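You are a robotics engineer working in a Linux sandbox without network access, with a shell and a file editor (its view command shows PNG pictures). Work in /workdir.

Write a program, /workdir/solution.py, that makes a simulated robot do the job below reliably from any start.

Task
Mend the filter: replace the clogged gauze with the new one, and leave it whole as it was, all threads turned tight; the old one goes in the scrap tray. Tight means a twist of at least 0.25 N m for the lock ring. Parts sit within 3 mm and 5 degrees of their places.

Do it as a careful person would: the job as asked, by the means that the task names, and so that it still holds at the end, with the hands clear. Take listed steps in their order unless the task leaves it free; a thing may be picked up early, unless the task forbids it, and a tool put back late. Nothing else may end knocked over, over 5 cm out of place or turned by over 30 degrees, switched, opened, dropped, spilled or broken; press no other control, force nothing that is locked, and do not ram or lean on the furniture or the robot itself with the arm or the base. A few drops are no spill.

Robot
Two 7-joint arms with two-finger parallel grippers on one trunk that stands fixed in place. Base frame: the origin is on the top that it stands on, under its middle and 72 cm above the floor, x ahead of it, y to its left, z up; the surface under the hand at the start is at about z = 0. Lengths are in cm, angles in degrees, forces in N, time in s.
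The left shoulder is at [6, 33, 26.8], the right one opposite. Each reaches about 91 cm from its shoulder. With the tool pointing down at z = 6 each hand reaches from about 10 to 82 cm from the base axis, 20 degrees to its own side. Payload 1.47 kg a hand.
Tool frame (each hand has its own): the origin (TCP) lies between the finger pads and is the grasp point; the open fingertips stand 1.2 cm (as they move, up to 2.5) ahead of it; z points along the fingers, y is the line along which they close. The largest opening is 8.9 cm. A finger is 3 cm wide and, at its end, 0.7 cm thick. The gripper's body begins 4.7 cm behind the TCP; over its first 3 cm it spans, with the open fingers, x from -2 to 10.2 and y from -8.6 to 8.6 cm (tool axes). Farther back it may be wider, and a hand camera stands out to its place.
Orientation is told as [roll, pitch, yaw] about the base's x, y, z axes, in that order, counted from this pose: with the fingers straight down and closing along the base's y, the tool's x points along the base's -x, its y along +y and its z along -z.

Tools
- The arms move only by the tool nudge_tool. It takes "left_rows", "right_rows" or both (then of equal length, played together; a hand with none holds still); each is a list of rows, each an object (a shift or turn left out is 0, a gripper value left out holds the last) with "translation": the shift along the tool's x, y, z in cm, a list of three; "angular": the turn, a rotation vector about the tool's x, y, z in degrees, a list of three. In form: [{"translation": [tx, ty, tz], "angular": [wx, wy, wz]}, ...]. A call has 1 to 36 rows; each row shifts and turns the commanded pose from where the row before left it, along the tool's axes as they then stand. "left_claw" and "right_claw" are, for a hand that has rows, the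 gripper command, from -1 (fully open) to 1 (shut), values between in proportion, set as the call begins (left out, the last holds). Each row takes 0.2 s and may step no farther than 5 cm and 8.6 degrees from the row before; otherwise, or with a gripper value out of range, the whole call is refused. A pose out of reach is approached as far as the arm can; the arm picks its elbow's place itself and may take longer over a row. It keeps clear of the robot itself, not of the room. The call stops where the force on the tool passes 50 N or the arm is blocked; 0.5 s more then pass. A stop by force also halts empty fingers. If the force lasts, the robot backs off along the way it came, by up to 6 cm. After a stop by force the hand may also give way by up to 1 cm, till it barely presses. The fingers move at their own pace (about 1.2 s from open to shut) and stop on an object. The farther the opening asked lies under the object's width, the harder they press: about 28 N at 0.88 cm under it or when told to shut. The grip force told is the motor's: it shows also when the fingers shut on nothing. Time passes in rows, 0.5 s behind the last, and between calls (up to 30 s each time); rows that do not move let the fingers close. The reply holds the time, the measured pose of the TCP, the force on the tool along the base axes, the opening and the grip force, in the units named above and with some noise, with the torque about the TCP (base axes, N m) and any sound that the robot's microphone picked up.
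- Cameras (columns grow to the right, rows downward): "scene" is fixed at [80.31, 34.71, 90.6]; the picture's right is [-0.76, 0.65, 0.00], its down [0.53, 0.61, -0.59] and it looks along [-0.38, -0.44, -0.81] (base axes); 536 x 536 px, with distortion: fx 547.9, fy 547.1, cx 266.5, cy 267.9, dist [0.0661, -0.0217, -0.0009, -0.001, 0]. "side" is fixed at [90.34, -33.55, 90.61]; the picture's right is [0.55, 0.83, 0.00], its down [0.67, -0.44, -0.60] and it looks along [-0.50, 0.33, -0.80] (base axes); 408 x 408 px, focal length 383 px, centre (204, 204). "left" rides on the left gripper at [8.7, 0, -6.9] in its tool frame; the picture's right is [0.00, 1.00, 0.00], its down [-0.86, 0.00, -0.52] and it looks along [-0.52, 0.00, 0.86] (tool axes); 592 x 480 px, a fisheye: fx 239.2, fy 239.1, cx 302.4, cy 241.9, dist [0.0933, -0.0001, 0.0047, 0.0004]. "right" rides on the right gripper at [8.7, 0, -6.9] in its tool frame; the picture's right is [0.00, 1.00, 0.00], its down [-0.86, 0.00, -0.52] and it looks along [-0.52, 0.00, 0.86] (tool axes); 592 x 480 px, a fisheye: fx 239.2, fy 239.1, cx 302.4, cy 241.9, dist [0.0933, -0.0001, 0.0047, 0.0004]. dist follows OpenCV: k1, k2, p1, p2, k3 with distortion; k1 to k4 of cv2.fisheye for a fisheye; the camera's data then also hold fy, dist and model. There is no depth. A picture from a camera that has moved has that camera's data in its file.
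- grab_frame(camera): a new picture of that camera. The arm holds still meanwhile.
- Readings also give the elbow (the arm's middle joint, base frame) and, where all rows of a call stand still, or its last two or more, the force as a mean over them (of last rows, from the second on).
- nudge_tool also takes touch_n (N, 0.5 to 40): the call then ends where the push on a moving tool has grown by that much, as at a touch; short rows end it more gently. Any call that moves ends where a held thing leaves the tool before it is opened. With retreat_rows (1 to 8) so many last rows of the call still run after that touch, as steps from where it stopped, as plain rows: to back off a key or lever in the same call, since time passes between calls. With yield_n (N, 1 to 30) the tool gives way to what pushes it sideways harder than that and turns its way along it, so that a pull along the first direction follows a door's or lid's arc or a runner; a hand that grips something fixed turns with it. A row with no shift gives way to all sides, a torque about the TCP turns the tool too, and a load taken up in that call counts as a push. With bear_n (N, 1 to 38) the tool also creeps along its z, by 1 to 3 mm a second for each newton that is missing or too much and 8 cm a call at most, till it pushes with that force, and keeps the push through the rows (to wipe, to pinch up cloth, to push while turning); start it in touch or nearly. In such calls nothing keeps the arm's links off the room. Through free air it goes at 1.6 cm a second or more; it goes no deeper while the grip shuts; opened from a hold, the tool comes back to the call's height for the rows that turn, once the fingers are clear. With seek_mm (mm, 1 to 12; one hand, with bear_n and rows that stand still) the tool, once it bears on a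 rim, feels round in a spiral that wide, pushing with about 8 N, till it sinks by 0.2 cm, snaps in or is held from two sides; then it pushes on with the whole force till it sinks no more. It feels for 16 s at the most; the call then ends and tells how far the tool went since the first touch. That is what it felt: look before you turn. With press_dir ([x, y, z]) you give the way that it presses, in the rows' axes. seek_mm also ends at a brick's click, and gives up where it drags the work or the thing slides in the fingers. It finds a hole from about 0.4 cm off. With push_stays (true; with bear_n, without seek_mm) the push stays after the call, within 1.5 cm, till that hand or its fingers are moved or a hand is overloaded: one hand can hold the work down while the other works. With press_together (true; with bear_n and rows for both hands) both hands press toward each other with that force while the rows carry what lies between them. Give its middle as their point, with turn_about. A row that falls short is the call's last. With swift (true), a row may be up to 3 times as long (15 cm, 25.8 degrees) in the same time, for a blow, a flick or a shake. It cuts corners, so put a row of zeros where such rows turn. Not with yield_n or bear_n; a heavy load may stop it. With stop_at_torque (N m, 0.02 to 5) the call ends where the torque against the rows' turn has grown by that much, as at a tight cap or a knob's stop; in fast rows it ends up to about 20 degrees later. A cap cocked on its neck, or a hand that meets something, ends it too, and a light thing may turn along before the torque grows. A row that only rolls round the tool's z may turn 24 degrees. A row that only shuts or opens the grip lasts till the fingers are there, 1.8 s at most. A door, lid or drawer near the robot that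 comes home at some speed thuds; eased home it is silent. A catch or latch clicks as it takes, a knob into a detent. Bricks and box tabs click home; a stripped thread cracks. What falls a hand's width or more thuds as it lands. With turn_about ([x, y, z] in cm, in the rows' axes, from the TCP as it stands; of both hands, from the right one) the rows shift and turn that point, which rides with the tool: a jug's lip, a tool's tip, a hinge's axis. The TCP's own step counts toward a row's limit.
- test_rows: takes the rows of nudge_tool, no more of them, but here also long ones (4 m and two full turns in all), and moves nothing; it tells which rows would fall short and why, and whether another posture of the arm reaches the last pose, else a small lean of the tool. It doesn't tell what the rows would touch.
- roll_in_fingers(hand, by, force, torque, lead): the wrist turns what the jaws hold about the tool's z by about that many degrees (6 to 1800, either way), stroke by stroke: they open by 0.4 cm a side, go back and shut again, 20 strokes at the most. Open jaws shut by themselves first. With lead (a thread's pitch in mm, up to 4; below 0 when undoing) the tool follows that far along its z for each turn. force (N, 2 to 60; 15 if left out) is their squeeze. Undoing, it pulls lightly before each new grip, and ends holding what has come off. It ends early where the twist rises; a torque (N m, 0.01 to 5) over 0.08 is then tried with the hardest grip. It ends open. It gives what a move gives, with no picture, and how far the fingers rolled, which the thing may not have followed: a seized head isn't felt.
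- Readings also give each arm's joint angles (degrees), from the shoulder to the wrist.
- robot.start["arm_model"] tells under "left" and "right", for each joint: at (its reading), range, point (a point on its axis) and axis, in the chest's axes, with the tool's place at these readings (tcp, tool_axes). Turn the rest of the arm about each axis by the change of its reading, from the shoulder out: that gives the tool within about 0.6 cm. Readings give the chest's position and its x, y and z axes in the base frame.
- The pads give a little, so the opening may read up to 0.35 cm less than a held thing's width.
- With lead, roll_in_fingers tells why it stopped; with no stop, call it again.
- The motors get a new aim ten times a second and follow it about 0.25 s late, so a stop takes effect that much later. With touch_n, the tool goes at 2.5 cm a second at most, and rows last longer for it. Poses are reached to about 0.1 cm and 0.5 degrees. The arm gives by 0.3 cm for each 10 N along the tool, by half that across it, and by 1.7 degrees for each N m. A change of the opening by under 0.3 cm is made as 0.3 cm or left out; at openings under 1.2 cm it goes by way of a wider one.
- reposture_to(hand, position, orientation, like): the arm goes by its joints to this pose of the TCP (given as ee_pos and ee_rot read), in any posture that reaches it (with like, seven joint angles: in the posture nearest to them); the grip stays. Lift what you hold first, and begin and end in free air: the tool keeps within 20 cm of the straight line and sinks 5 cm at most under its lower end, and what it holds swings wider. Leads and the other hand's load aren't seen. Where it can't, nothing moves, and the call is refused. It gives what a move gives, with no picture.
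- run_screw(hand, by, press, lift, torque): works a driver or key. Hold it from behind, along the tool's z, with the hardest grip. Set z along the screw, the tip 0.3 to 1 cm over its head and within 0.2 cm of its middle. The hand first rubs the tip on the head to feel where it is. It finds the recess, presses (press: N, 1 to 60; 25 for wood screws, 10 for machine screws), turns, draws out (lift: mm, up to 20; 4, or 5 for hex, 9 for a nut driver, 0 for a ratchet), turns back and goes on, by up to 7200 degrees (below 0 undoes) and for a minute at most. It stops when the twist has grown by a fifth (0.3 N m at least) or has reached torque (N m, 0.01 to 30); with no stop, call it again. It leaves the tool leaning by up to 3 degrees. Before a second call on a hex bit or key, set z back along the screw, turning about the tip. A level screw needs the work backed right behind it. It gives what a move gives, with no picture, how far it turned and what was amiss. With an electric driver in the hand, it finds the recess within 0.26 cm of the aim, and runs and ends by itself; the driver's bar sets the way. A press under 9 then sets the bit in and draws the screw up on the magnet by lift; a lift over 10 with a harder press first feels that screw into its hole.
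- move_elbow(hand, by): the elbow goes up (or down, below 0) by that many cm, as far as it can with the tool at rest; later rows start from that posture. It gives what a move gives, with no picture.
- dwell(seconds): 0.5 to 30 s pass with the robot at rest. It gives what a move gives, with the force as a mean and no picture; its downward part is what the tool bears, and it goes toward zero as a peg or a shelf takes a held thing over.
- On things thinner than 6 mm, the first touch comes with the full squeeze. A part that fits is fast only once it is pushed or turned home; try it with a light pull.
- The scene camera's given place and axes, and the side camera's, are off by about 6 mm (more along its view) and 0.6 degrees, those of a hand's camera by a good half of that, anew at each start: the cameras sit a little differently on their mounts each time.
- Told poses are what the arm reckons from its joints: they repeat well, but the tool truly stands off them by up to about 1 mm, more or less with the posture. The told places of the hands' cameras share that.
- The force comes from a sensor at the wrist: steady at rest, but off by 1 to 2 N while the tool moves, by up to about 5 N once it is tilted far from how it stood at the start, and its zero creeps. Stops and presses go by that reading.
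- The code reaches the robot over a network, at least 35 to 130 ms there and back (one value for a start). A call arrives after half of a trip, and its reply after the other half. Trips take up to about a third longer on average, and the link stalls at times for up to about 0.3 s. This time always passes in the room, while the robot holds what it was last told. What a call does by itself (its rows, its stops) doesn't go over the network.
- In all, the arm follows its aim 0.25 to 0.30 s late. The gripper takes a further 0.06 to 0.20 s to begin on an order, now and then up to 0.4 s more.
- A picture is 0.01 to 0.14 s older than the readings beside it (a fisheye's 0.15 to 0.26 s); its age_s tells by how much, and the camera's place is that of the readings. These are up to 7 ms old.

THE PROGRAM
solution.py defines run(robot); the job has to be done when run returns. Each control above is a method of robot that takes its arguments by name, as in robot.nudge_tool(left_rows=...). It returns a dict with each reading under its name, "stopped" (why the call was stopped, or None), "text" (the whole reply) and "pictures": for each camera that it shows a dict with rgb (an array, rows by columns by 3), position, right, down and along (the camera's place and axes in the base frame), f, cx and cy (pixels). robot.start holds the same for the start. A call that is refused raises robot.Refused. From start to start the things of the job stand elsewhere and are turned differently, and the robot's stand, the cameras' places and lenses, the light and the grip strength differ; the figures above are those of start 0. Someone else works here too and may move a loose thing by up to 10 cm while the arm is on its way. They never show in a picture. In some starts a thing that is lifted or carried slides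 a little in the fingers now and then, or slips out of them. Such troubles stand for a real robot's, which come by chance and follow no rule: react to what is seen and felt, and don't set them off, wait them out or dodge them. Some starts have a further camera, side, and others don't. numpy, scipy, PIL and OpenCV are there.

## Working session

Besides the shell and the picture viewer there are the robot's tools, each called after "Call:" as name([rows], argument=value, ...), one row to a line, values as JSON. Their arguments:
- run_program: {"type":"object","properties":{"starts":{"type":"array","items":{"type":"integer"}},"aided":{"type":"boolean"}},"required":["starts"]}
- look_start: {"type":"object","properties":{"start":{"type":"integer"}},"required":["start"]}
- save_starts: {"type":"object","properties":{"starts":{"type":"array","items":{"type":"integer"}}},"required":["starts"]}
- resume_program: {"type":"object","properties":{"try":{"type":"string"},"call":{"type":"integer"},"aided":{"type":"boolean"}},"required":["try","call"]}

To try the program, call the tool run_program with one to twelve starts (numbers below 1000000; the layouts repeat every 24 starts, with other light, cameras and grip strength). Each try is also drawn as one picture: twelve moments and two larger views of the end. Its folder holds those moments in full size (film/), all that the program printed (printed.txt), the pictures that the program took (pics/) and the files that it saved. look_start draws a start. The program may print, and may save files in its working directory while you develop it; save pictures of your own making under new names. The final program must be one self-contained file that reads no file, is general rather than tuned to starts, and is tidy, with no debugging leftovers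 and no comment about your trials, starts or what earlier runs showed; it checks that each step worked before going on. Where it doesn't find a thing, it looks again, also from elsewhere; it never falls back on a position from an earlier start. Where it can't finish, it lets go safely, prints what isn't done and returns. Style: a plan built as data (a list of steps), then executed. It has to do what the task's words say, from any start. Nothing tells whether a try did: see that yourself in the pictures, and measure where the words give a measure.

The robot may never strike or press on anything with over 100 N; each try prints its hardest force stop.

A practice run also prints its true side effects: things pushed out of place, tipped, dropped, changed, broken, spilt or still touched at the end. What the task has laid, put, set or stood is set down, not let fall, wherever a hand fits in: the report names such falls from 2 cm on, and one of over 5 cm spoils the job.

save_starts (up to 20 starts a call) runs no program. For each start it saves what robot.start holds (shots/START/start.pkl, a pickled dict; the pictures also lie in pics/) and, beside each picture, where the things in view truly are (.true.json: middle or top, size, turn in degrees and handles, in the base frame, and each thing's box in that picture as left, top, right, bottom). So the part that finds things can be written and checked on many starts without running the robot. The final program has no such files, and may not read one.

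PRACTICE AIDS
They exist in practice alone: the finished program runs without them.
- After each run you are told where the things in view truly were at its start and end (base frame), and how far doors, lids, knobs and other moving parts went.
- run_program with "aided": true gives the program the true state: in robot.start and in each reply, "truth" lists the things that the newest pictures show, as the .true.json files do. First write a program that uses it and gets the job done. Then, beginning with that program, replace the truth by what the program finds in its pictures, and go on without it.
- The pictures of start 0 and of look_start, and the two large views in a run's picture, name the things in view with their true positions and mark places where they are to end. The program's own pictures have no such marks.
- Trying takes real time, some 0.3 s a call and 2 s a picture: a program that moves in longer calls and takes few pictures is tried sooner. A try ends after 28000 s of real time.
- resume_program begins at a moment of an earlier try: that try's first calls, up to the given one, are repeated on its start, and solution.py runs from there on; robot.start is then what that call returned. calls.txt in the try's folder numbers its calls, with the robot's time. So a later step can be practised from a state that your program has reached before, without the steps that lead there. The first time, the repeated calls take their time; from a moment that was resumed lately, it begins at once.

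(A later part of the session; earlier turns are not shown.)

```bash
cd /workdir; ls; ls dev src; wc -l src/*.py; cat src/1_body.py
```

```text
dev
pics
runs
shots
solution.py
src
src_v1
start0
view
dev:
aid.py
build.sh
cam0.py
col.py
common.py
e1.py
e10.py
e11.py
e12.py
e13.py
e14.py
e15.py
e16.py
e17.py
e18.py
e19.py
e2.py
e20.py
e21.py
e22.py
e3.py
e4.py
e5.py
e6.py
e7.py
e8.py
e9.py
fit1.py
fit2.py
fkcheck.py
held.py
kin0.py
lib.py
list.py
mk.sh
mont.py
ov.py
ov2.py
prof.py
rect.py
rooms.pkl
shape.py
t1.py
t2.py
t2b.py
t3.py
t4.py
t5.py
t6.py
t7.py
t8.py
t9.py
tab.py
tile.py
truth.py

src:
1_body.py
2_room.py
3_sight.py
4_drive.py
5_job.py
  170 src/1_body.py
  151 src/2_room.py
  266 src/3_sight.py
  180 src/4_drive.py
  426 src/5_job.py
 1193 total
"""Replace the clogged gauze of the sludge filter. Lengths are in cm, angles in degrees."""
from collections import namedtuple

import cv2
import numpy as np
from scipy import ndimage, optimize
from scipy.spatial.transform import Rotation

HANDS = ("left", "right")
TOOL_DOWN = np.diag([-1.0, 1.0, -1.0])
UP = np.array([0.0, 0.0, 1.0])


class Trouble(Exception):
    """A step cannot be done."""


# ---------------------------------------------------------------- the robot's body

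# Capsules (end, end, radius). Links: of the right arm stretched upright, from its shoulder.
LINK_SHAPES = [
    [((0, 0, -25), (0, 0, -13), 4.8), ((-6, 0, -23), (-6, 0, -23), 3.0)],
    [((0, 0, -9), (0, -1.5, 0), 5.2)],
    [((0, 7.2, 0), (0, 7.2, 11), 5.2), ((0, 0, 11), (0, 0, 16), 4.8)],
    [((0, 0, 20), (1, 2, 27), 4.4), ((5.3, 3, 29.3), (5.3, -2, 29.3), 4.6)],
    [((5.3, -6, 29.3), (-2.5, -6, 38), 4.5), ((-2.5, -1.5, 38), (-2.5, 0, 47), 4.5)],
    [((-2.5, -1, 51), (-2.5, -3.5, 63.5), 3.8)],
    [((-2.5, 1, 63.5), (-10.1, 1, 63.5), 4.2), ((-10.1, 0, 68.5), (-10.1, 0, 68.5), 4.2)],
]
MAST_SHAPE = [((0, 0, 1.5), (0, 0, 1.5), 5.4), ((-9, 0, 8), (5.5, 0, 8), 3.3),
              ((0, 0, 10), (-15.5, 0, 66), 2.2), ((-15.5, 0, 66), (-15.5, 0, 80), 2.2),
              ((-13.5, -3, 82), (-13.5, 3, 82), 4.5)]


def hand_shape(width):
    """The gripper with its camera in the tool frame, at an opening."""
    shape = [((0, 0, -16), (0, 0, -16), 3.9), ((0, -1.8, -12), (0, 1.8, -12), 3.3),
             ((0, -2.4, -7.6), (0, 2.4, -7.6), 3.1), ((-3.4, 0, -10.5), (-3.4, 0, -10.5), 2.6),
             ((8.6, 0, -7.7), (8.6, 0, -7.7), 2.0), ((5.3, 0, -10.3), (5.3, 0, -10.3), 1.3)]
    for side in (-1, 1):
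        knuckle, finger = side * (width / 2 + 2.8), side * (width / 2 + 0.4)
        shape += [((0, knuckle, -5.8), (0, knuckle, -5.8), 1.6), ((0, finger, -3), (0, finger, 1), 1.5)]
    return shape


def balls_of(capsules):
    """Rows (x, y, z, radius) of balls that fill capsules."""
    rows = []
    for a, b, radius in capsules:
        count = int(np.ceil(np.linalg.norm(np.subtract(b, a)) / (1.3 * radius))) + 1
        rows += [(*centre, radius) for centre in np.linspace(a, b, count)]
    return np.array(rows, float).reshape(-1, 4)


def turn(axis, degrees):
    """Rotation matrices about a unit axis, one for each angle."""
    angle = np.radians(degrees)[..., None, None]
    cross = np.cross(np.eye(3), axis)
    return np.eye(3) + np.sin(angle) * cross + (1 - np.cos(angle)) * (cross @ cross)


def tool_axes(yaw, lean=0.0):
    """The tool's axes with its wrist leaning toward the azimuth yaw (its camera is opposite)."""
    return turn(UP, yaw) @ turn(np.array([0.0, 1.0, 0.0]), lean) @ TOOL_DOWN


def heading(degrees):
    return np.stack([np.cos(np.radians(degrees)), np.sin(np.radians(degrees))], -1)


def wrapped(degrees):
    return (degrees + 180) % 360 - 180


def at_height(xy, z):
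    return np.concatenate([xy, np.full(np.shape(xy)[:-1] + (1,), z, float)], axis=-1)


class Arm:
    """Kinematics and shape of one arm; every method takes a batch of postures."""

    def __init__(self, start, hand):
        model = start["arm_model"][hand]
        points, axes = np.array(model["point"], float), np.array(model["axis"], float)
        tcp, tool = np.array(model["tcp"], float), np.array(model["tool_axes"], float).T
        axes /= np.linalg.norm(axes, axis=1, keepdims=True)
        for j, reading in enumerate(model["at"]):
            back, pivot = turn(axes[j], -reading), points[j].copy()
            points[j:], axes[j:] = (points[j:] - pivot) @ back.T + pivot, axes[j:] @ back.T
            tcp, tool = back @ (tcp - pivot) + pivot, back @ tool
        chest = np.array(start["chest position"], float)
        self.points, self.axes, self.tcp = points + chest, axes, tcp + chest
        self.tool = Rotation.from_matrix(tool).as_matrix()
        self.low, self.high = np.array(model["range"], float).T
        self.mirror = np.sign(axes[0, 2])
        self.link_balls = [balls_of(shape) * (1, self.mirror, 1, 1) + (*self.points[0], 0)
                           for shape in LINK_SHAPES]

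    def links(self, q):
        """Rotation and shift of the base and of each link from the upright posture."""
        q = np.atleast_2d(q)
        rot, shift = np.empty((len(q), 8, 3, 3)), np.zeros((len(q), 8, 3))
        rot[:, 0] = np.eye(3)
        for j, (axis, pivot) in enumerate(zip(self.axes, self.points)):
            rot[:, j + 1] = rot[:, j] @ turn(axis, q[:, j])
            shift[:, j + 1] = shift[:, j] + (rot[:, j] - rot[:, j + 1]) @ pivot
        return rot, shift

    def pose(self, q):
        rot, shift = self.links(q)
        return rot[:, 7] @ self.tcp + shift[:, 7], rot[:, 7] @ self.tool

    def solve(self, q, place, axes, rounds=25):
        """Postures that reach a pose from q by the least joint motion, and which of them do."""
        q = np.array(np.atleast_2d(q), float)
        for _ in range(rounds):
            rot, shift = self.links(q)
            tcp, tool = rot[:, 7] @ self.tcp + shift[:, 7], rot[:, 7] @ self.tool
            twist = Rotation.from_matrix(axes @ tool.transpose(0, 2, 1)).as_rotvec()
            error = np.hstack([place - tcp, 30 * twist])
            size = np.linalg.norm(error, axis=1)
            if size.max() < 0.05:
                break
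            spin = np.einsum("njab,jb->nja", rot[:, :7], self.axes)
            lever = tcp[:, None] - np.einsum("njab,jb->nja", rot[:, :7], self.points) - shift[:, :7]
            jacobian = np.concatenate([np.cross(spin, lever), 30 * spin], axis=2)
            damping = (0.1 + np.minimum(size, 15))[:, None, None] * np.eye(6)
            error *= (15 / np.maximum(size, 15))[:, None]
            step = jacobian @ np.linalg.solve(jacobian.transpose(0, 2, 1) @ jacobian + damping, error[..., None])
            q = np.clip(q + np.degrees(step[..., 0]), self.low, self.high)
        return q, size < 0.2

    def random_postures(self, rng, count):
        """Postures with the elbow up and the tool pointing down."""
        q = rng.uniform((-150, -70, -100, 20, 0, 0, -160), (150, 70, 100, 160, 0, 0, 160), (count, 7))
        down = -self.links(q)[0][:, 4, 2]
        q[:, 4] = self.mirror * np.degrees(np.arctan2(down[:, 1], down[:, 0]))
        q[:, 5] = np.degrees(np.arccos(down[:, 2]))
        return q

    def seeds(self, rng, place, axes):
        """For each pose, a random posture that faces it with the hand rolled as it asks."""
        q = self.random_postures(rng, len(axes))
        now, wanted = (self.pose(q)[0] - self.points[0]), place - self.points[0]
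        swing = np.arctan2(wanted[..., 1], wanted[..., 0]) - np.arctan2(now[:, 1], now[:, 0])
        q[:, 0] += self.mirror * np.degrees(swing)
        roll = self.pose(q)[1].transpose(0, 2, 1) @ axes
        q[:, 6] += self.mirror * np.degrees(np.arctan2(-roll[:, 0, 1], roll[:, 1, 1]))
        return wrapped(q)

    def strain(self, q):
        """How far, in degrees, postures are twisted out of the upright plane through shoulder and tool."""
        out = self.pose(q)[0] - self.points[0]
        aside = q[:, 0] - self.mirror * np.degrees(np.arctan2(out[:, 1], out[:, 0]))
        return np.abs(wrapped(aside)) + np.abs(q[:, 2]) + np.abs(q[:, 4])

    def balls(self, q, hand):
        """Centres, radii and link numbers of the arm's balls; hand holds those of the tool frame."""
        rot, shift = self.links(q)
        groups = self.link_balls + [np.c_[hand[:, :3] @ self.tool.T + self.tcp, hand[:, 3]]]
        centres = [g[:, :3] @ rot[:, j].transpose(0, 2, 1) + shift[:, j, None] for j, g in enumerate(groups)]
        numbers = [np.full(len(g), j) for j, g in enumerate(groups)]
        return np.concatenate(centres, axis=1), np.vstack(groups)[:, 3], np.concatenate(numbers)


def gaps(a, a_radii, b, b_radii):
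    """Gaps between two sets of balls."""
    squared = (a * a).sum(-1)[..., None] + (b * b).sum(-1)[..., None, :] - 2 * a @ np.swapaxes(b, -1, -2)
    return np.sqrt(np.maximum(squared, 0)) - a_radii[:, None] - b_radii
```

```bash
cd /workdir; cat src/2_room.py; cat src/4_drive.py
```

```text
# ---------------------------------------------------------------- the room and ways through it

LEAFLET_HALF = 21.0
LEAFLET_SECTION = np.array([(-9.7, 0.0), (5.5, 26.5), (9.7, 0.0)])  # front foot, top, back foot
BOARD_HALF = np.array([9.5, 5.0])
TRAY_HALF = np.array([7.0, 5.5])


def local(points, place):
    """Points in the frame of a place (x, y, turn)."""
    return (points - (place[0], place[1], 0.0)) @ turn(UP, place[2])


def block_distance(points, place, half, height, rounding=0.0):
    """Distance to an upright block on the table, whose outline may be rounded."""
    p = local(points, place)
    outside = np.maximum(np.abs(p[..., :2]) - half, 0)
    flat = np.maximum(np.hypot(outside[..., 0], outside[..., 1]) - rounding, 0)
    return np.hypot(flat, np.maximum(p[..., 2] - height, 0))


def leaflet_distance(points, place):
    p = local(points, place)
    across, inside = np.inf, p[..., 2] > -1
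    for a, b in zip(LEAFLET_SECTION, LEAFLET_SECTION[1:]):
        rel, edge = p[..., 1:] - a, b - a
        share = np.clip(rel @ edge / (edge @ edge), 0, 1)
        across = np.minimum(across, np.linalg.norm(rel - share[..., None] * edge, axis=-1))
        inside &= rel @ (edge[1], -edge[0]) > 0
    return np.hypot(np.where(inside, 0, across), np.maximum(np.abs(p[..., 0]) - LEAFLET_HALF, 0))


class Room:
    """What is known to stand on and around the table."""

    def __init__(self):
        self.table = None  # least and greatest x and y
        self.leaflet = None  # x, y, turn
        self.blocks = {}  # name: list of the arguments of block_distance

    def things_distance(self, points, ignore=()):
        distance = np.full(points.shape[:-1], np.inf)
        for name, blocks in self.blocks.items():
            if name not in ignore:
                for block in blocks:
                    distance = np.minimum(distance, block_distance(points, *block))
        return distance

    def walls_distance(self, points):
        """Distance to the leaflet, and to the wall along the table's edge behind it."""
        if self.leaflet is None:
            return np.full(points.shape[:-1], np.inf)
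        ahead = heading(self.leaflet[2] + 90)[0] > 0
        wall = self.table[1, 0] - points[..., 0] if ahead else points[..., 0] - self.table[0, 0]
        return np.minimum(leaflet_distance(points, self.leaflet), wall + 1.0)

    def hides(self, eye, points):
        """Which points lie behind the leaflet's face."""
        if self.leaflet is None:
            return np.zeros(points.shape[:-1], bool)
        a, b = local(eye, self.leaflet), local(points, self.leaflet)
        foot, slope = LEAFLET_SECTION[0], LEAFLET_SECTION[1] - LEAFLET_SECTION[0]
        before, after = [(p[..., 1:] - foot) @ (slope[1], -slope[0]) for p in (a, b)]
        hit = a + (b - a) * (before / (before - after + 1e-9))[..., None]
        return ((before * after < 0) & (np.abs(hit[..., 0]) < LEAFLET_HALF + 1)
                & (hit[..., 2] > -1.5) & (hit[..., 2] < LEAFLET_SECTION[1, 1] + 1))


class Space:
    """The postures that are free for one arm while the other stands still."""

    MAST = balls_of(MAST_SHAPE)

    def __init__(self, arm, room, other, hand, ignore=()):
        self.arm, self.room, self.other, self.hand, self.ignore = arm, room, other, hand, ignore

    def slack(self, q):
        """The room to spare in each posture, beyond a margin for each kind of neighbour."""
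        q = np.atleast_2d(q)
        centres, radii, links = self.arm.balls(q, self.hand)
        moving, outer, inner = links > 1, links > 4, links < 3
        c, r = centres[:, moving], radii[moving]
        wrist, wrist_radii = centres[:, outer], radii[outer]
        spare = [
            (self.room.walls_distance(c) - r).min(1) - 2.0,
            (self.room.things_distance(c, self.ignore) - r).min(1) - 0.7,
            (c[..., 2] - r + 3 * (r < 2)).min(1) - 0.5,
            gaps(c, r, self.MAST[:, :3], self.MAST[:, 3]).min((1, 2)) - 1.2,
            gaps(c, r, self.other[:, :3], self.other[:, 3]).min((1, 2)) - 2.6,
            gaps(wrist, wrist_radii, centres[:, inner], radii[inner]).min((1, 2)) - 2.2,
            (np.minimum(q - self.arm.low, self.arm.high - q).min(1) - 4) / 3,
            (q[:, 3] - 12) / 3,  # the elbow is not stretched
            (q[:, 5] - 4) / 3,  # the wrist is not flipped
        ]
        return np.min(spare, axis=0)

    def follow(self, q, poses):
        """Run postures through tool poses as the arm would: the least slack, and the last postures."""
        least = self.slack(q)
        for place, axes in poses:
            q, reached = self.arm.solve(q, place, axes, rounds=8)
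            least = np.minimum(least, np.where(reached, self.slack(q), -9))
        return least, q

    def route(self, start, goal, rng, tilt):
        """Postures to pass between two postures with the tool tilted by no more than tilt, or None."""
        ends = np.array([start, goal])
        at_ends = self.slack(ends) - 0.3
        upright = min(np.cos(np.radians(tilt)), (-self.arm.pose(ends)[1][:, 2, 2]).min() - 0.01)

        def free(a, b):
            q = np.linspace(a, b, int(np.abs(b - a).max() / 3) + 2)
            away = np.abs(q[:, None, :6] - ends[:, :6]).max(2)
            needed = np.minimum((at_ends + 0.06 * away).min(1), 1.5)
            return (self.slack(q) >= needed).all() and (-self.arm.pose(q)[1][:, 2, 2] >= upright).all()

        if free(start, goal):
            return [goal]
        samples = self.arm.random_postures(rng, 1200)
        samples = samples[self.slack(samples) > 1.5]
        trees = [[(start,)], [(goal,)]]
        for count, sample in enumerate(samples):
            grown, other = trees[count % 2], trees[1 - count % 2]
            branch = min(grown, key=lambda b: np.linalg.norm(b[-1][:4] - sample[:4]))
            step = sample - branch[-1]
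            node = branch[-1] + step * min(1, rng.uniform(15, 60) / np.abs(step[:4]).max())
            if not free(branch[-1], node):
                continue
            grown.append(branch + (node,))
            mate = min(other, key=lambda b: np.linalg.norm(b[-1][:4] - node[:4]))
            if free(node, mate[-1]):
                path = grown[-1] + mate[::-1]
                return straightened(list(path[::-1] if count % 2 else path), free, rng)[1:]
        return None


def straightened(path, free, rng):
    """Cut the corners of a path where the way is free."""
    for _ in range(25):
        i, j = sorted(rng.choice(len(path) - 1, 2, replace=False))
        a, b = [path[k] + rng.random() * (path[k + 1] - path[k]) for k in (i, j)]
        if free(a, b):
            path = path[:i + 1] + [a, b] + path[j + 1:]
    short = [path.pop(0)]
    while path:
        far = next((k for k in range(len(path) - 1, 0, -1) if free(short[-1], path[k])), 0)
        short.append(path[far])
        path = path[far + 1:]
    return short


# ---------------------------------------------------------------- moving

# script gives, for an array of options, the tool's poses from the work backward to where it begins;
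# width is the opening meanwhile, ignore names what the hand is meant to come near, liking favours options.
Work = namedtuple("Work", "hand script options width ignore liking", defaults=((), 0.0))
Stance = namedtuple("Stance", "score slack option posture")
YAWS = np.arange(-180.0, 180.0, 15.0)


def other_hand(hand):
    return HANDS[1 - HANDS.index(hand)]


class Driver:
    """The robot, with its last readings, its commanded poses and what it knows of the room."""

    def __init__(self, robot):
        self.robot, self.reply, self.room = robot, robot.start, Room()
        self.rng = np.random.default_rng(0)
        self.arms = {hand: Arm(robot.start, hand) for hand in HANDS}
        self.aim = {hand: self.pose(hand) for hand in HANDS}
        self.load = {hand: [] for hand in HANDS}  # capsules of what each hand holds
        self.mounts = {}  # how each hand's camera is off
        self.parked = set()

    def read(self, hand, name):
        return np.array(self.reply[f"{hand}_{name}"], float)

    def posture(self, hand):
        return self.read(hand, "joint angles")

    def pose(self, hand):
        rotation = Rotation.from_euler("xyz", self.read(hand, "ee_rot"), degrees=True)
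        return self.read(hand, "ee_pos"), rotation.as_matrix() @ TOOL_DOWN

    def hand_balls(self, hand):
        return balls_of(hand_shape(self.read(hand, "width")) + self.load[hand])

    def balls(self, hand, posture=None):
        centres, radii, _ = self.arms[hand].balls(self.posture(hand) if posture is None else posture,
                                                  self.hand_balls(hand))
        return np.c_[centres[0], radii]

    def look(self, camera):
        self.rest()
        return self.view(camera, self.robot.grab_frame(camera=camera)["pictures"][camera])

    def view(self, camera, picture):
        balls = np.vstack([Space.MAST] + [self.balls(hand) for hand in HANDS])
        return View(picture, balls, self.mounts.get(camera, np.zeros(6)))

    def rest(self):
        self.reply = self.robot.dwell(seconds=0.5)

    def nudge(self, hand, rows, **options):
        """Play rows; returns why they were stopped, if they were."""
        self.reply = self.robot.nudge_tool(**{f"{hand}_rows": rows}, **options)
        return self.reply["stopped"]

    def grip(self, hand, width):
        """Drive the fingers to an opening; returns the opening that they reach."""
        self.nudge(hand, [{}, {}], **{f"{hand}_claw": float(np.clip(1 - width / 4.45, -1, 1))})
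        return self.read(hand, "width")

    def move(self, hand, place, axes, step=3.0, turn_step=8.0, **options):
        """Go straight to a pose, in rows of at most step and turn_step; returns why it stopped short."""
        start, now = self.aim[hand]
        twist = Rotation.from_matrix(now.T @ axes).as_rotvec()
        count = int(max(np.linalg.norm(place - start) / step, np.degrees(np.linalg.norm(twist)) / turn_step)) + 1
        rows = []
        for _ in range(count):
            rows.append({"translation": (now.T @ (place - start) / count).tolist(),
                         "angular": (np.degrees(twist) / count).tolist()})
            now = now @ Rotation.from_rotvec(twist / count).as_matrix()
        self.aim[hand] = (place, axes)
        for first in range(0, count, 36):
            stopped = self.nudge(hand, rows[first:first + 36], **options)
            if stopped:
                self.aim[hand] = self.pose(hand)
                return stopped
        return None

    def settle(self, hand, place, axes, within=0.05):
        """Go to a pose in free air and take out what is left of the error."""
        for _ in range(5):
            stopped = self.move(hand, place, axes)
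            self.rest()
            self.aim[hand] = at, now = self.pose(hand)
            if stopped or np.abs(at - place).max() < within and np.abs(now - axes).max() < 0.012:
                break
        if np.linalg.norm(at - place) > 0.5:
            raise Trouble(f"the {hand} hand does not get to {place.round(1)}")

    def roll(self, hand, yaw, **options):
        """Turn a tool that points down by an angle about the upright; returns why it stopped short."""
        count = int(abs(yaw) / 12) + 1
        stopped = self.nudge(hand, [{"angular": [0, 0, -yaw / count]}] * count, **options)
        self.aim[hand] = self.pose(hand)
        return stopped

    def home(self, hand):
        """The posture to rest in: the hand high up and turned outward."""
        q = np.array([(swing, 12, 0, 100, 0, 68, 0) for swing in range(-140, -20, 10)], float)
        space = Space(self.arms[hand], self.room, Space.MAST, balls_of(hand_shape(8.9)))
        return q[np.argmax(np.minimum(space.slack(q), 6) - np.abs(q[:, 0] + 80) / 30)]

    def park(self, hand):
        if hand not in self.parked:
            if not self.travel(hand, self.home(hand)):
                raise Trouble(f"the {hand} arm finds no way aside")
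            self.parked.add(hand)

    def space(self, work):
        idle = other_hand(work.hand)
        return Space(self.arms[work.hand], self.room, self.balls(idle, self.home(idle)),
                     balls_of(hand_shape(work.width)), work.ignore)

    def stance(self, work, seed=0):
        """The option and the posture to begin in that give most room for a work with least strain."""
        arm, space, repeats = self.arms[work.hand], self.space(work), 300 // len(work.options) + 4
        options = np.concatenate([work.options] * repeats)
        liking = np.tile(np.broadcast_to(work.liking, len(work.options)), repeats)
        poses = [(np.broadcast_to(place, (len(options), 3)), axes) for place, axes in work.script(options)]
        first, reached = arm.solve(arm.seeds(np.random.default_rng(seed), *poses[0]), *poses[0])
        slack = np.where(reached, space.slack(first), -9)
        kept = np.argsort(-slack)[:max(np.sum(slack > -1), 1)]
        least, q = space.follow(first[kept], [(place[kept], axes[kept]) for place, axes in poses[1:]])
        least = np.minimum(least, slack[kept])
        effort = np.abs(q - self.posture(work.hand)) @ (1, 1, 1, 1, 1, 1, 0.4)
        score = (np.minimum(least, 2.5) + 2 * np.minimum(least - 0.5, 0) + liking[kept]
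                 - 0.001 * effort - 0.005 * arm.strain(q))
        best = score.argmax()
        return Stance(score[best], least[best], options[kept[best]], q[best])

    def slack_ahead(self, work, option):
        """The least room for a work from the posture that the arm is in."""
        poses = work.script(np.array([option]))[::-1]
        return self.space(work).follow(self.posture(work.hand)[None], poses)[0][0]

    def take(self, work):
        """Bring a hand to where a work begins, with the other one parked; returns the option chosen."""
        self.park(other_hand(work.hand))
        for _ in range(2):
            for seed in (0, *self.rng.integers(1, 10 ** 6, 2)):
                stance = self.stance(work, seed)
                if (stance.slack > -0.5 and self.travel(work.hand, stance.posture)
                        and self.slack_ahead(work, stance.option) > min(stance.slack, 0.5) - 0.6):
                    return stance.option
        raise Trouble(f"the {work.hand} arm has no room to work")

    def travel(self, hand, goal):
        """Go through free air to the tool pose of a posture; tells whether the arm got there."""
        arm = self.arms[hand]
        self.parked.discard(hand)
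        for _ in range(4):
            space = Space(arm, self.room, self.balls(other_hand(hand)), self.hand_balls(hand))
            way = space.route(self.posture(hand), goal, self.rng, 40 if self.load[hand] else 60)
            if way is not None:
                all(self.swing(hand, posture) for posture in way)
            place, axes = arm.pose(goal)
            if np.abs(self.pose(hand)[0] - place).max() < 1 and np.abs(self.pose(hand)[1] - axes).max() < 0.05:
                return True
        return False

    def swing(self, hand, goal):
        """Go straight by the joints, in short swings; tells whether the arm kept to that way."""
        arm, start = self.arms[hand], self.posture(hand)
        for q in np.linspace(start, goal, int(np.abs(goal - start)[:6].max() / 45) + 2)[1:]:
            place, axes = arm.pose(q)
            angles = Rotation.from_matrix(axes[0] @ TOOL_DOWN).as_euler("xyz", degrees=True)
            try:
                self.reply = self.robot.reposture_to(hand=hand, position=place[0].tolist(),
                                                     orientation=angles.tolist(), like=q.tolist())
            except self.robot.Refused:
                return False
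            self.aim[hand] = self.pose(hand)
            if self.reply["stopped"] or np.abs(self.balls(hand) - self.balls(hand, q)).max() > 6:
                return False
        return True
```

```bash
cd /workdir; cat src/3_sight.py
```

```text
# ---------------------------------------------------------------- seeing

def between(values, low, high):
    return (values > low) & (values < high)


# Colours as tests on log(green / red), log(green / blue) and log(green), all less the table's.
COLOURS = {
    "table": lambda a, b, v: (a + b > -0.1) & between(a, -0.08, 0.2) & between(b, -0.12, 0.3) & (v > -1.2),
    "other": lambda a, b, v: ~COLOURS["table"](a, b, v),
    "red": lambda a, b, v: (a < -0.85) & (b < 0.45) & (v > -2.2),
    "blue": lambda a, b, v: (a > 0.25) & (b < -0.45) & (v > -1.6),
    "wood": lambda a, b, v: between(a, -0.5, -0.22) & (b > 0.1) & (v > -1.5),
    "white": lambda a, b, v: between(a, -0.2, -0.03) & between(b, -0.3, -0.08) & (v > -0.1),
    "steel": lambda a, b, v: (between(a, -0.18, 0.03) & between(b, -0.35, -0.07) & (v < 0.15)
                              | (v < -1.1) & (np.abs(a) < 0.3) & between(b, -0.4, 0.2)),
}


def mounted(told, mount):
    """A camera's told place and axes, corrected by a shift and a turn in its own frame."""
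    eye, axes = told
    return eye + axes @ mount[:3], axes @ Rotation.from_rotvec(mount[3:], degrees=True).as_matrix()


class View:
    """A picture with its camera; balls are those of the robot, which may hide things."""

    def __init__(self, picture, balls, mount):
        axes = np.column_stack([picture[k] for k in ("right", "down", "along")])
        self.told = np.array(picture["position"], float), Rotation.from_matrix(axes).as_matrix()
        self.eye, self.axes = mounted(self.told, mount)
        self.focal = np.array([picture["f"], picture.get("fy", picture["f"])], float)
        self.centre = np.array([picture["cx"], picture["cy"]], float)
        self.fisheye = picture.get("model") == "fisheye"
        self.dist = np.r_[picture.get("dist", []), np.zeros(5)]
        self.rgb = np.asarray(picture["rgb"], np.float32)
        self.widest = 1.6 if self.fisheye else np.arctan(0.6 * np.hypot(*self.rgb.shape[:2]) / self.focal[0])
        log = np.log(cv2.GaussianBlur(self.rgb, (0, 0), 0.8) + 6)
        tone = np.dstack([log[..., 1] - log[..., 0], log[..., 1] - log[..., 2], log[..., 1]])
        green = (tone.min(2) > 0) & between(tone[..., 0] + tone[..., 1], 0.2, 0.5) & (tone[..., 2] > 4.2)
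        self.tone = tone - (np.median(tone[green], axis=0) if green.sum() > 500 else np.float32((0.11, 0.19, 5.1)))
        self.depth = self.depth_of(balls)
        self.shades = np.log(self.rgb + 25)

    def bent(self, angle):
        """Distance from the picture's centre, in focal lengths, of a ray at an angle to the axis."""
        k = self.dist
        if self.fisheye:
            return angle * np.polyval([k[3], k[2], k[1], k[0], 1], angle ** 2)
        slope = np.tan(np.minimum(angle, self.widest))
        return slope * np.polyval([k[4], k[1], k[0], 1], slope ** 2)

    def pixels(self, points):
        p = (points - self.eye) @ self.axes
        off = np.hypot(p[..., 0], p[..., 1]) + 1e-9
        scale = self.bent(np.arctan2(off, p[..., 2])) / off
        return (p[..., :2] * scale[..., None] * self.focal + self.centre).astype(np.float32)

    def depth_of(self, balls):
        """How far each fourth pixel sees before it meets the robot; 0 outside a fisheye's circle."""
        rows, columns = np.mgrid[1.5:self.rgb.shape[0]:4, 1.5:self.rgb.shape[1]:4]
        flat = (np.dstack([columns, rows]) - self.centre) / self.focal
        off = np.linalg.norm(flat, axis=2) + 1e-9
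        angles = np.linspace(0, self.widest, 200)
        angle = np.interp(off, self.bent(angles), angles)
        rays = np.dstack([flat * (np.sin(angle) / off)[..., None], np.cos(angle)]) @ self.axes.T
        centres = balls[:, :3] - self.eye
        range2 = (centres ** 2).sum(1)
        apart = range2 > (balls[:, 3] + 1.5) ** 2
        along = rays @ centres[apart].T
        met = (along > 0) & (range2[apart] - along ** 2 < (balls[apart, 3] + 0.4) ** 2)
        depth = np.where(met, along - balls[apart, 3], 1e3).min(2, initial=1e3)
        return np.where(self.fisheye & (off > 1.15), 0, depth).astype(np.float32)

    def sees(self, points):
        """Which points of a grid are in the picture and not behind the robot."""
        depth = cv2.remap(self.depth, (self.pixels(points) - 1.5) / 4, None, cv2.INTER_NEAREST)
        return depth > np.linalg.norm(points - self.eye, axis=-1)

    def shows(self, colour, points):
        """How far the picture has a colour where it shows the points of a grid."""
        mask = COLOURS[colour](*np.moveaxis(self.tone, 2, 0)).astype(np.float32)
        return cv2.remap(mask, self.pixels(points), None, cv2.INTER_LINEAR)

    def edge_strength(self, points, tangents, blur):
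        """How clearly the picture has an edge along the tangent at each point of a grid, up to 1."""
        at = self.pixels(points)
        along = self.pixels(points + 0.05 * tangents) - at
        along *= blur / (np.linalg.norm(along, axis=-1, keepdims=True) + 1e-9)
        shades = cv2.GaussianBlur(self.shades, (0, 0), 0.8 * blur)
        strengths = []
        for way in (along[..., ::-1] * np.float32((1, -1)), along):
            before, after = [cv2.remap(shades, at + side * way, None, cv2.INTER_CUBIC) for side in (-1, 1)]
            change = np.linalg.norm(after - before, axis=-1)
            strengths.append(change / (change + 0.2))
        return strengths[0] - strengths[1]


def grid(low, high, step, z=0.0):
    x, y = np.meshgrid(np.arange(low[0], high[0], step), np.arange(low[1], high[1], step), indexing="ij")
    return np.dstack([x, y, np.full_like(x, z)])


def find_table(views):
    """The least and greatest x and y of the green top that the robot stands on."""
    points = grid((-80.0, -120.0), (110.0, 120.0), 1.0)
    votes = [(v.shows("table", points) > 0.5, v.sees(points) & (np.linalg.norm(points - v.eye, axis=2) < 2 * v.eye[2]))
             for v in views]
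    green = sum(g & s for g, s in votes) > 0.3 * sum(s for _, s in votes)
    labels, _ = ndimage.label(ndimage.binary_opening(green, np.ones((3, 3))))
    sizes = np.bincount(labels[np.linalg.norm(points, axis=2) < 45], minlength=labels.max() + 1)
    sizes[0] = 0
    top = points[sizes[labels] > 0.1 * sizes.max()][:, :2]
    return np.percentile(top, (0.3, 99.7), axis=0)


def find_leaflet(views, table):
    """The leaflet's place (x, y, turn) whose outline best covers what hides the table, or None."""
    points = grid(table[0], table[1], 1.0)
    green = [v.shows("table", points) * v.sees(points) for v in views]
    evidence = [(v.sees(points) - 2.5 * g).astype(np.float32) for v, g in zip(views, green)]
    corners = np.array([(x, *yz) for x in (-LEAFLET_HALF, LEAFLET_HALF) for yz in LEAFLET_SECTION])

    def fit(place):
        solid, total = corners @ turn(UP, place[2]).T + (place[0], place[1], 0), 0.0
        for view, weights in zip(views, evidence):
            stretch = view.eye[2] / np.maximum(view.eye[2] - solid[:, 2:], 2)
            cast = (view.eye + (solid - view.eye) * stretch)[:, :2] - table[0]
            outline = cv2.convexHull(np.round(cast[:, ::-1] * 16).astype(np.int32))
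            total += weights[cv2.fillConvexPoly(np.zeros(weights.shape, np.uint8), outline, 1, shift=4) > 0].sum()
        return total

    bare, tries = np.max(green, axis=0), []
    for angle in np.arange(0.0, 180.0, 12.0):
        foot = block_distance(grid((-24.0, -24.0), (25.0, 25.0), 1.0), (0, 0, angle), (LEAFLET_HALF, 9.0), 1) == 0
        share = cv2.filter2D(np.pad(bare, 24, constant_values=1), -1, foot / foot.sum())[24:-24, 24:-24]
        tries += [(x, y, angle + flip) for x, y, _ in points[::3, ::3][share[::3, ::3] < 0.2] for flip in (0, 180)]
    if not tries:
        return None
    fits = []
    for place in sorted(tries, key=fit)[-6:]:
        simplex = np.vstack([place, place + np.diag([2.0, 2.0, 6.0])])
        fits.append(optimize.minimize(lambda p: -fit(p), place, method="Nelder-Mead",
                                      options={"initial_simplex": simplex, "xatol": 0.1, "fatol": 2}))
    best = min(fits, key=lambda f: f.fun)
    return best.x if -best.fun > 700 else None


def match(views, room, points, step, slices, angle=0.0):
    """For each grid point, how well the views show a thing there, up to 1.

    A slice is (colour, height, half sizes, rounding): a level outline that has the colour inside
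    and lacks it in a band around."""
    offsets = grid((-12.0, -12.0), (12.01, 12.01), step)
    total, weight = 0.0, 0.0
    for view in views:
        score, known = 0.0, 1.0
        for colour, z, half, rounding in slices:
            apart = block_distance(offsets, (0, 0, angle), half, 1, rounding)
            inner, band = [k / k.sum() for k in (apart == 0, between(apart, 0.6, 2.0))]
            level = points + z * UP
            seen = (view.sees(level) & ~room.hides(view.eye, level)).astype(np.float32)
            shown = view.shows(colour, level) * seen
            share = cv2.filter2D(seen, -1, inner)
            score += (cv2.filter2D(shown, -1, inner) / np.maximum(share, 0.3) - cv2.filter2D(shown, -1, band))
            known *= share
        trust = known * np.minimum(1, view.focal[0] / np.linalg.norm(points - view.eye, axis=2) / 6)
        total, weight = total + trust * score / len(slices), weight + trust
    return total / (weight + 0.3)


def find_thing(views, room, slices, low, high, ignore=()):
    """The best match (x, y, turn) in an area where nothing else is known to stand, and its score."""
    step = 0.5 if max(np.max(s[2]) + s[3] for s in slices) < 4 else 1.0
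    points = grid(np.maximum(low, room.table[0]), np.minimum(high, room.table[1]), step)
    vacant = (room.things_distance(points, ignore) > 0.5) & (room.walls_distance(points) > 1)
    best = (-1.0, None)
    for angle in np.arange(0.0, 180.0, 10.0) if step == 1 else (0.0,):
        score = np.where(vacant, match(views, room, points, step, slices, angle), -1)
        peak = np.unravel_index(score.argmax(), score.shape)
        if score[peak] > best[0]:
            best = (score[peak], np.array([*points[peak][:2], angle]))
    return best


def find_turn(views, room, slices, xy):
    """How a thing that stands at a known spot is turned."""
    points = grid(xy - 13, xy + 13.5, 1.0)
    return max(np.arange(0.0, 180.0, 5.0), key=lambda angle: match(views, room, points, 1.0, slices, angle)[13, 13])


def fit_mount(sightings):
    """The camera mount under which (view, point) pairs of one spot agree, and what is left over."""
    def spots(mount):
        found = []
        for view, point in sightings:
            eye, axes = mounted(view.told, mount)
            ray = axes @ view.axes.T @ (point - view.eye)
            found.append((eye + ray * (point[2] - eye[2]) / ray[2])[:2])
        return np.array(found)

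    def misfit(mount):
        found = spots(mount)
        return np.r_[(found - found.mean(0)).ravel() / 0.04, mount / (0.25, 0.25, 0.45, 0.35, 0.35, 0.35)]

    mount = optimize.least_squares(misfit, np.zeros(6)).x
    return mount, np.ptp(spots(mount), axis=0).max()


# Round things as cylinders (radius, top, bottom), from the middle of their top; a hole's rim has no length.
SHAPES = {
    "knob": [(1.06, 0, -1.75)],
    "canister": [(0.56, 0, 0), (2.13, -0.1, -6.6)],
    "baffle": [(1.02, 0, 0), (1.51, 0, -1.05)],
    "gauze": [(1.17, 0, 0), (1.42, 0, -5.6)],
    "stand": [(0.6, 0, 0), (2.4, 0, -3.0)],
    "cup": [(1.58, 0, 0)],
}


def outline(shape, eye):
    """Points and tangents of the edges of a shape that an eye sees, all in the shape's frame."""
    facing, distance = np.degrees(np.arctan2(eye[1], eye[0])), np.hypot(eye[0], eye[1])
    edges = []
    for radius, top, bottom in shape:
        half = np.degrees(np.arccos(min(radius / distance, 1)))
        edges += [(angle, radius, top, 1) for angle in np.arange(0, 360, 6)]
        if bottom < top and half > 0:
            edges += [(facing + angle, radius, bottom, 1) for angle in np.arange(-half, half, 9)]
            edges += [(facing + side * half, radius, z, 0) for side in (-1, 1) for z in np.arange(bottom, top, 0.3)]
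    angle, radius, z, rim = np.array(edges, float).T
    points = np.c_[radius[:, None] * heading(angle), z]
    tangents = np.c_[rim[:, None] * heading(angle + 90), 1 - rim]
    rays = points + np.linspace(0.01, 0.6, 60)[:, None, None] * (eye - points)
    hidden = sum(between(rays[..., 2], bottom, top) & (np.hypot(rays[..., 0], rays[..., 1]) < radius - 0.02)
                 for radius, top, bottom in shape).any(0)
    return points[~hidden], tangents[~hidden]


def fit_outline(view, shape, top, reach):
    """Shift an upright shape level till it fits the picture; returns the middle of its top and the fit, up to 1."""
    for span, step, blur in ((reach, 0.12, 1.6), (0.36, 0.06, 1.0), (0.1, 0.02, 0.8)):
        tops = top + grid((-span, -span), (span + 1e-6, span + 1e-6), step).reshape(-1, 3)
        points, tangents = outline(shape, view.eye - top)
        scores = view.edge_strength(tops[:, None] + points, tangents, blur).mean(1)
        top = tops[scores.argmax()]
    return top, scores.max()


def find_round(view, shape, xy, z, reach):
    """Where the top of an upright round thing is, at a height and near a spot, or None."""
    top, score = fit_outline(view, SHAPES[shape], at_height(xy, z), reach)
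    return top[:2] if score > 0.27 else None


LOOKS = {
    "filter": [("red", 16.5, 0, 1.1), ("blue", 8.0, 0, 3.0)],
    "board": [("other", 1.2, BOARD_HALF - 0.3, 0)],
    "stand": [("wood", 2.8, 0, 2.2), ("wood", 0.6, 0, 2.2)],
    "tray": [("white", 1.5, TRAY_HALF - 0.3, 0)],
    "new gauze": [("steel", z, 0, 1.3) for z in (0.8, 3.0, 5.3)],
    "canister": [("blue", 1.2, 0, 3.0), ("steel", 7.6, 0, 2.0)],
    "flow baffle": [("white", 1.5, 0, 1.5)],
}
```

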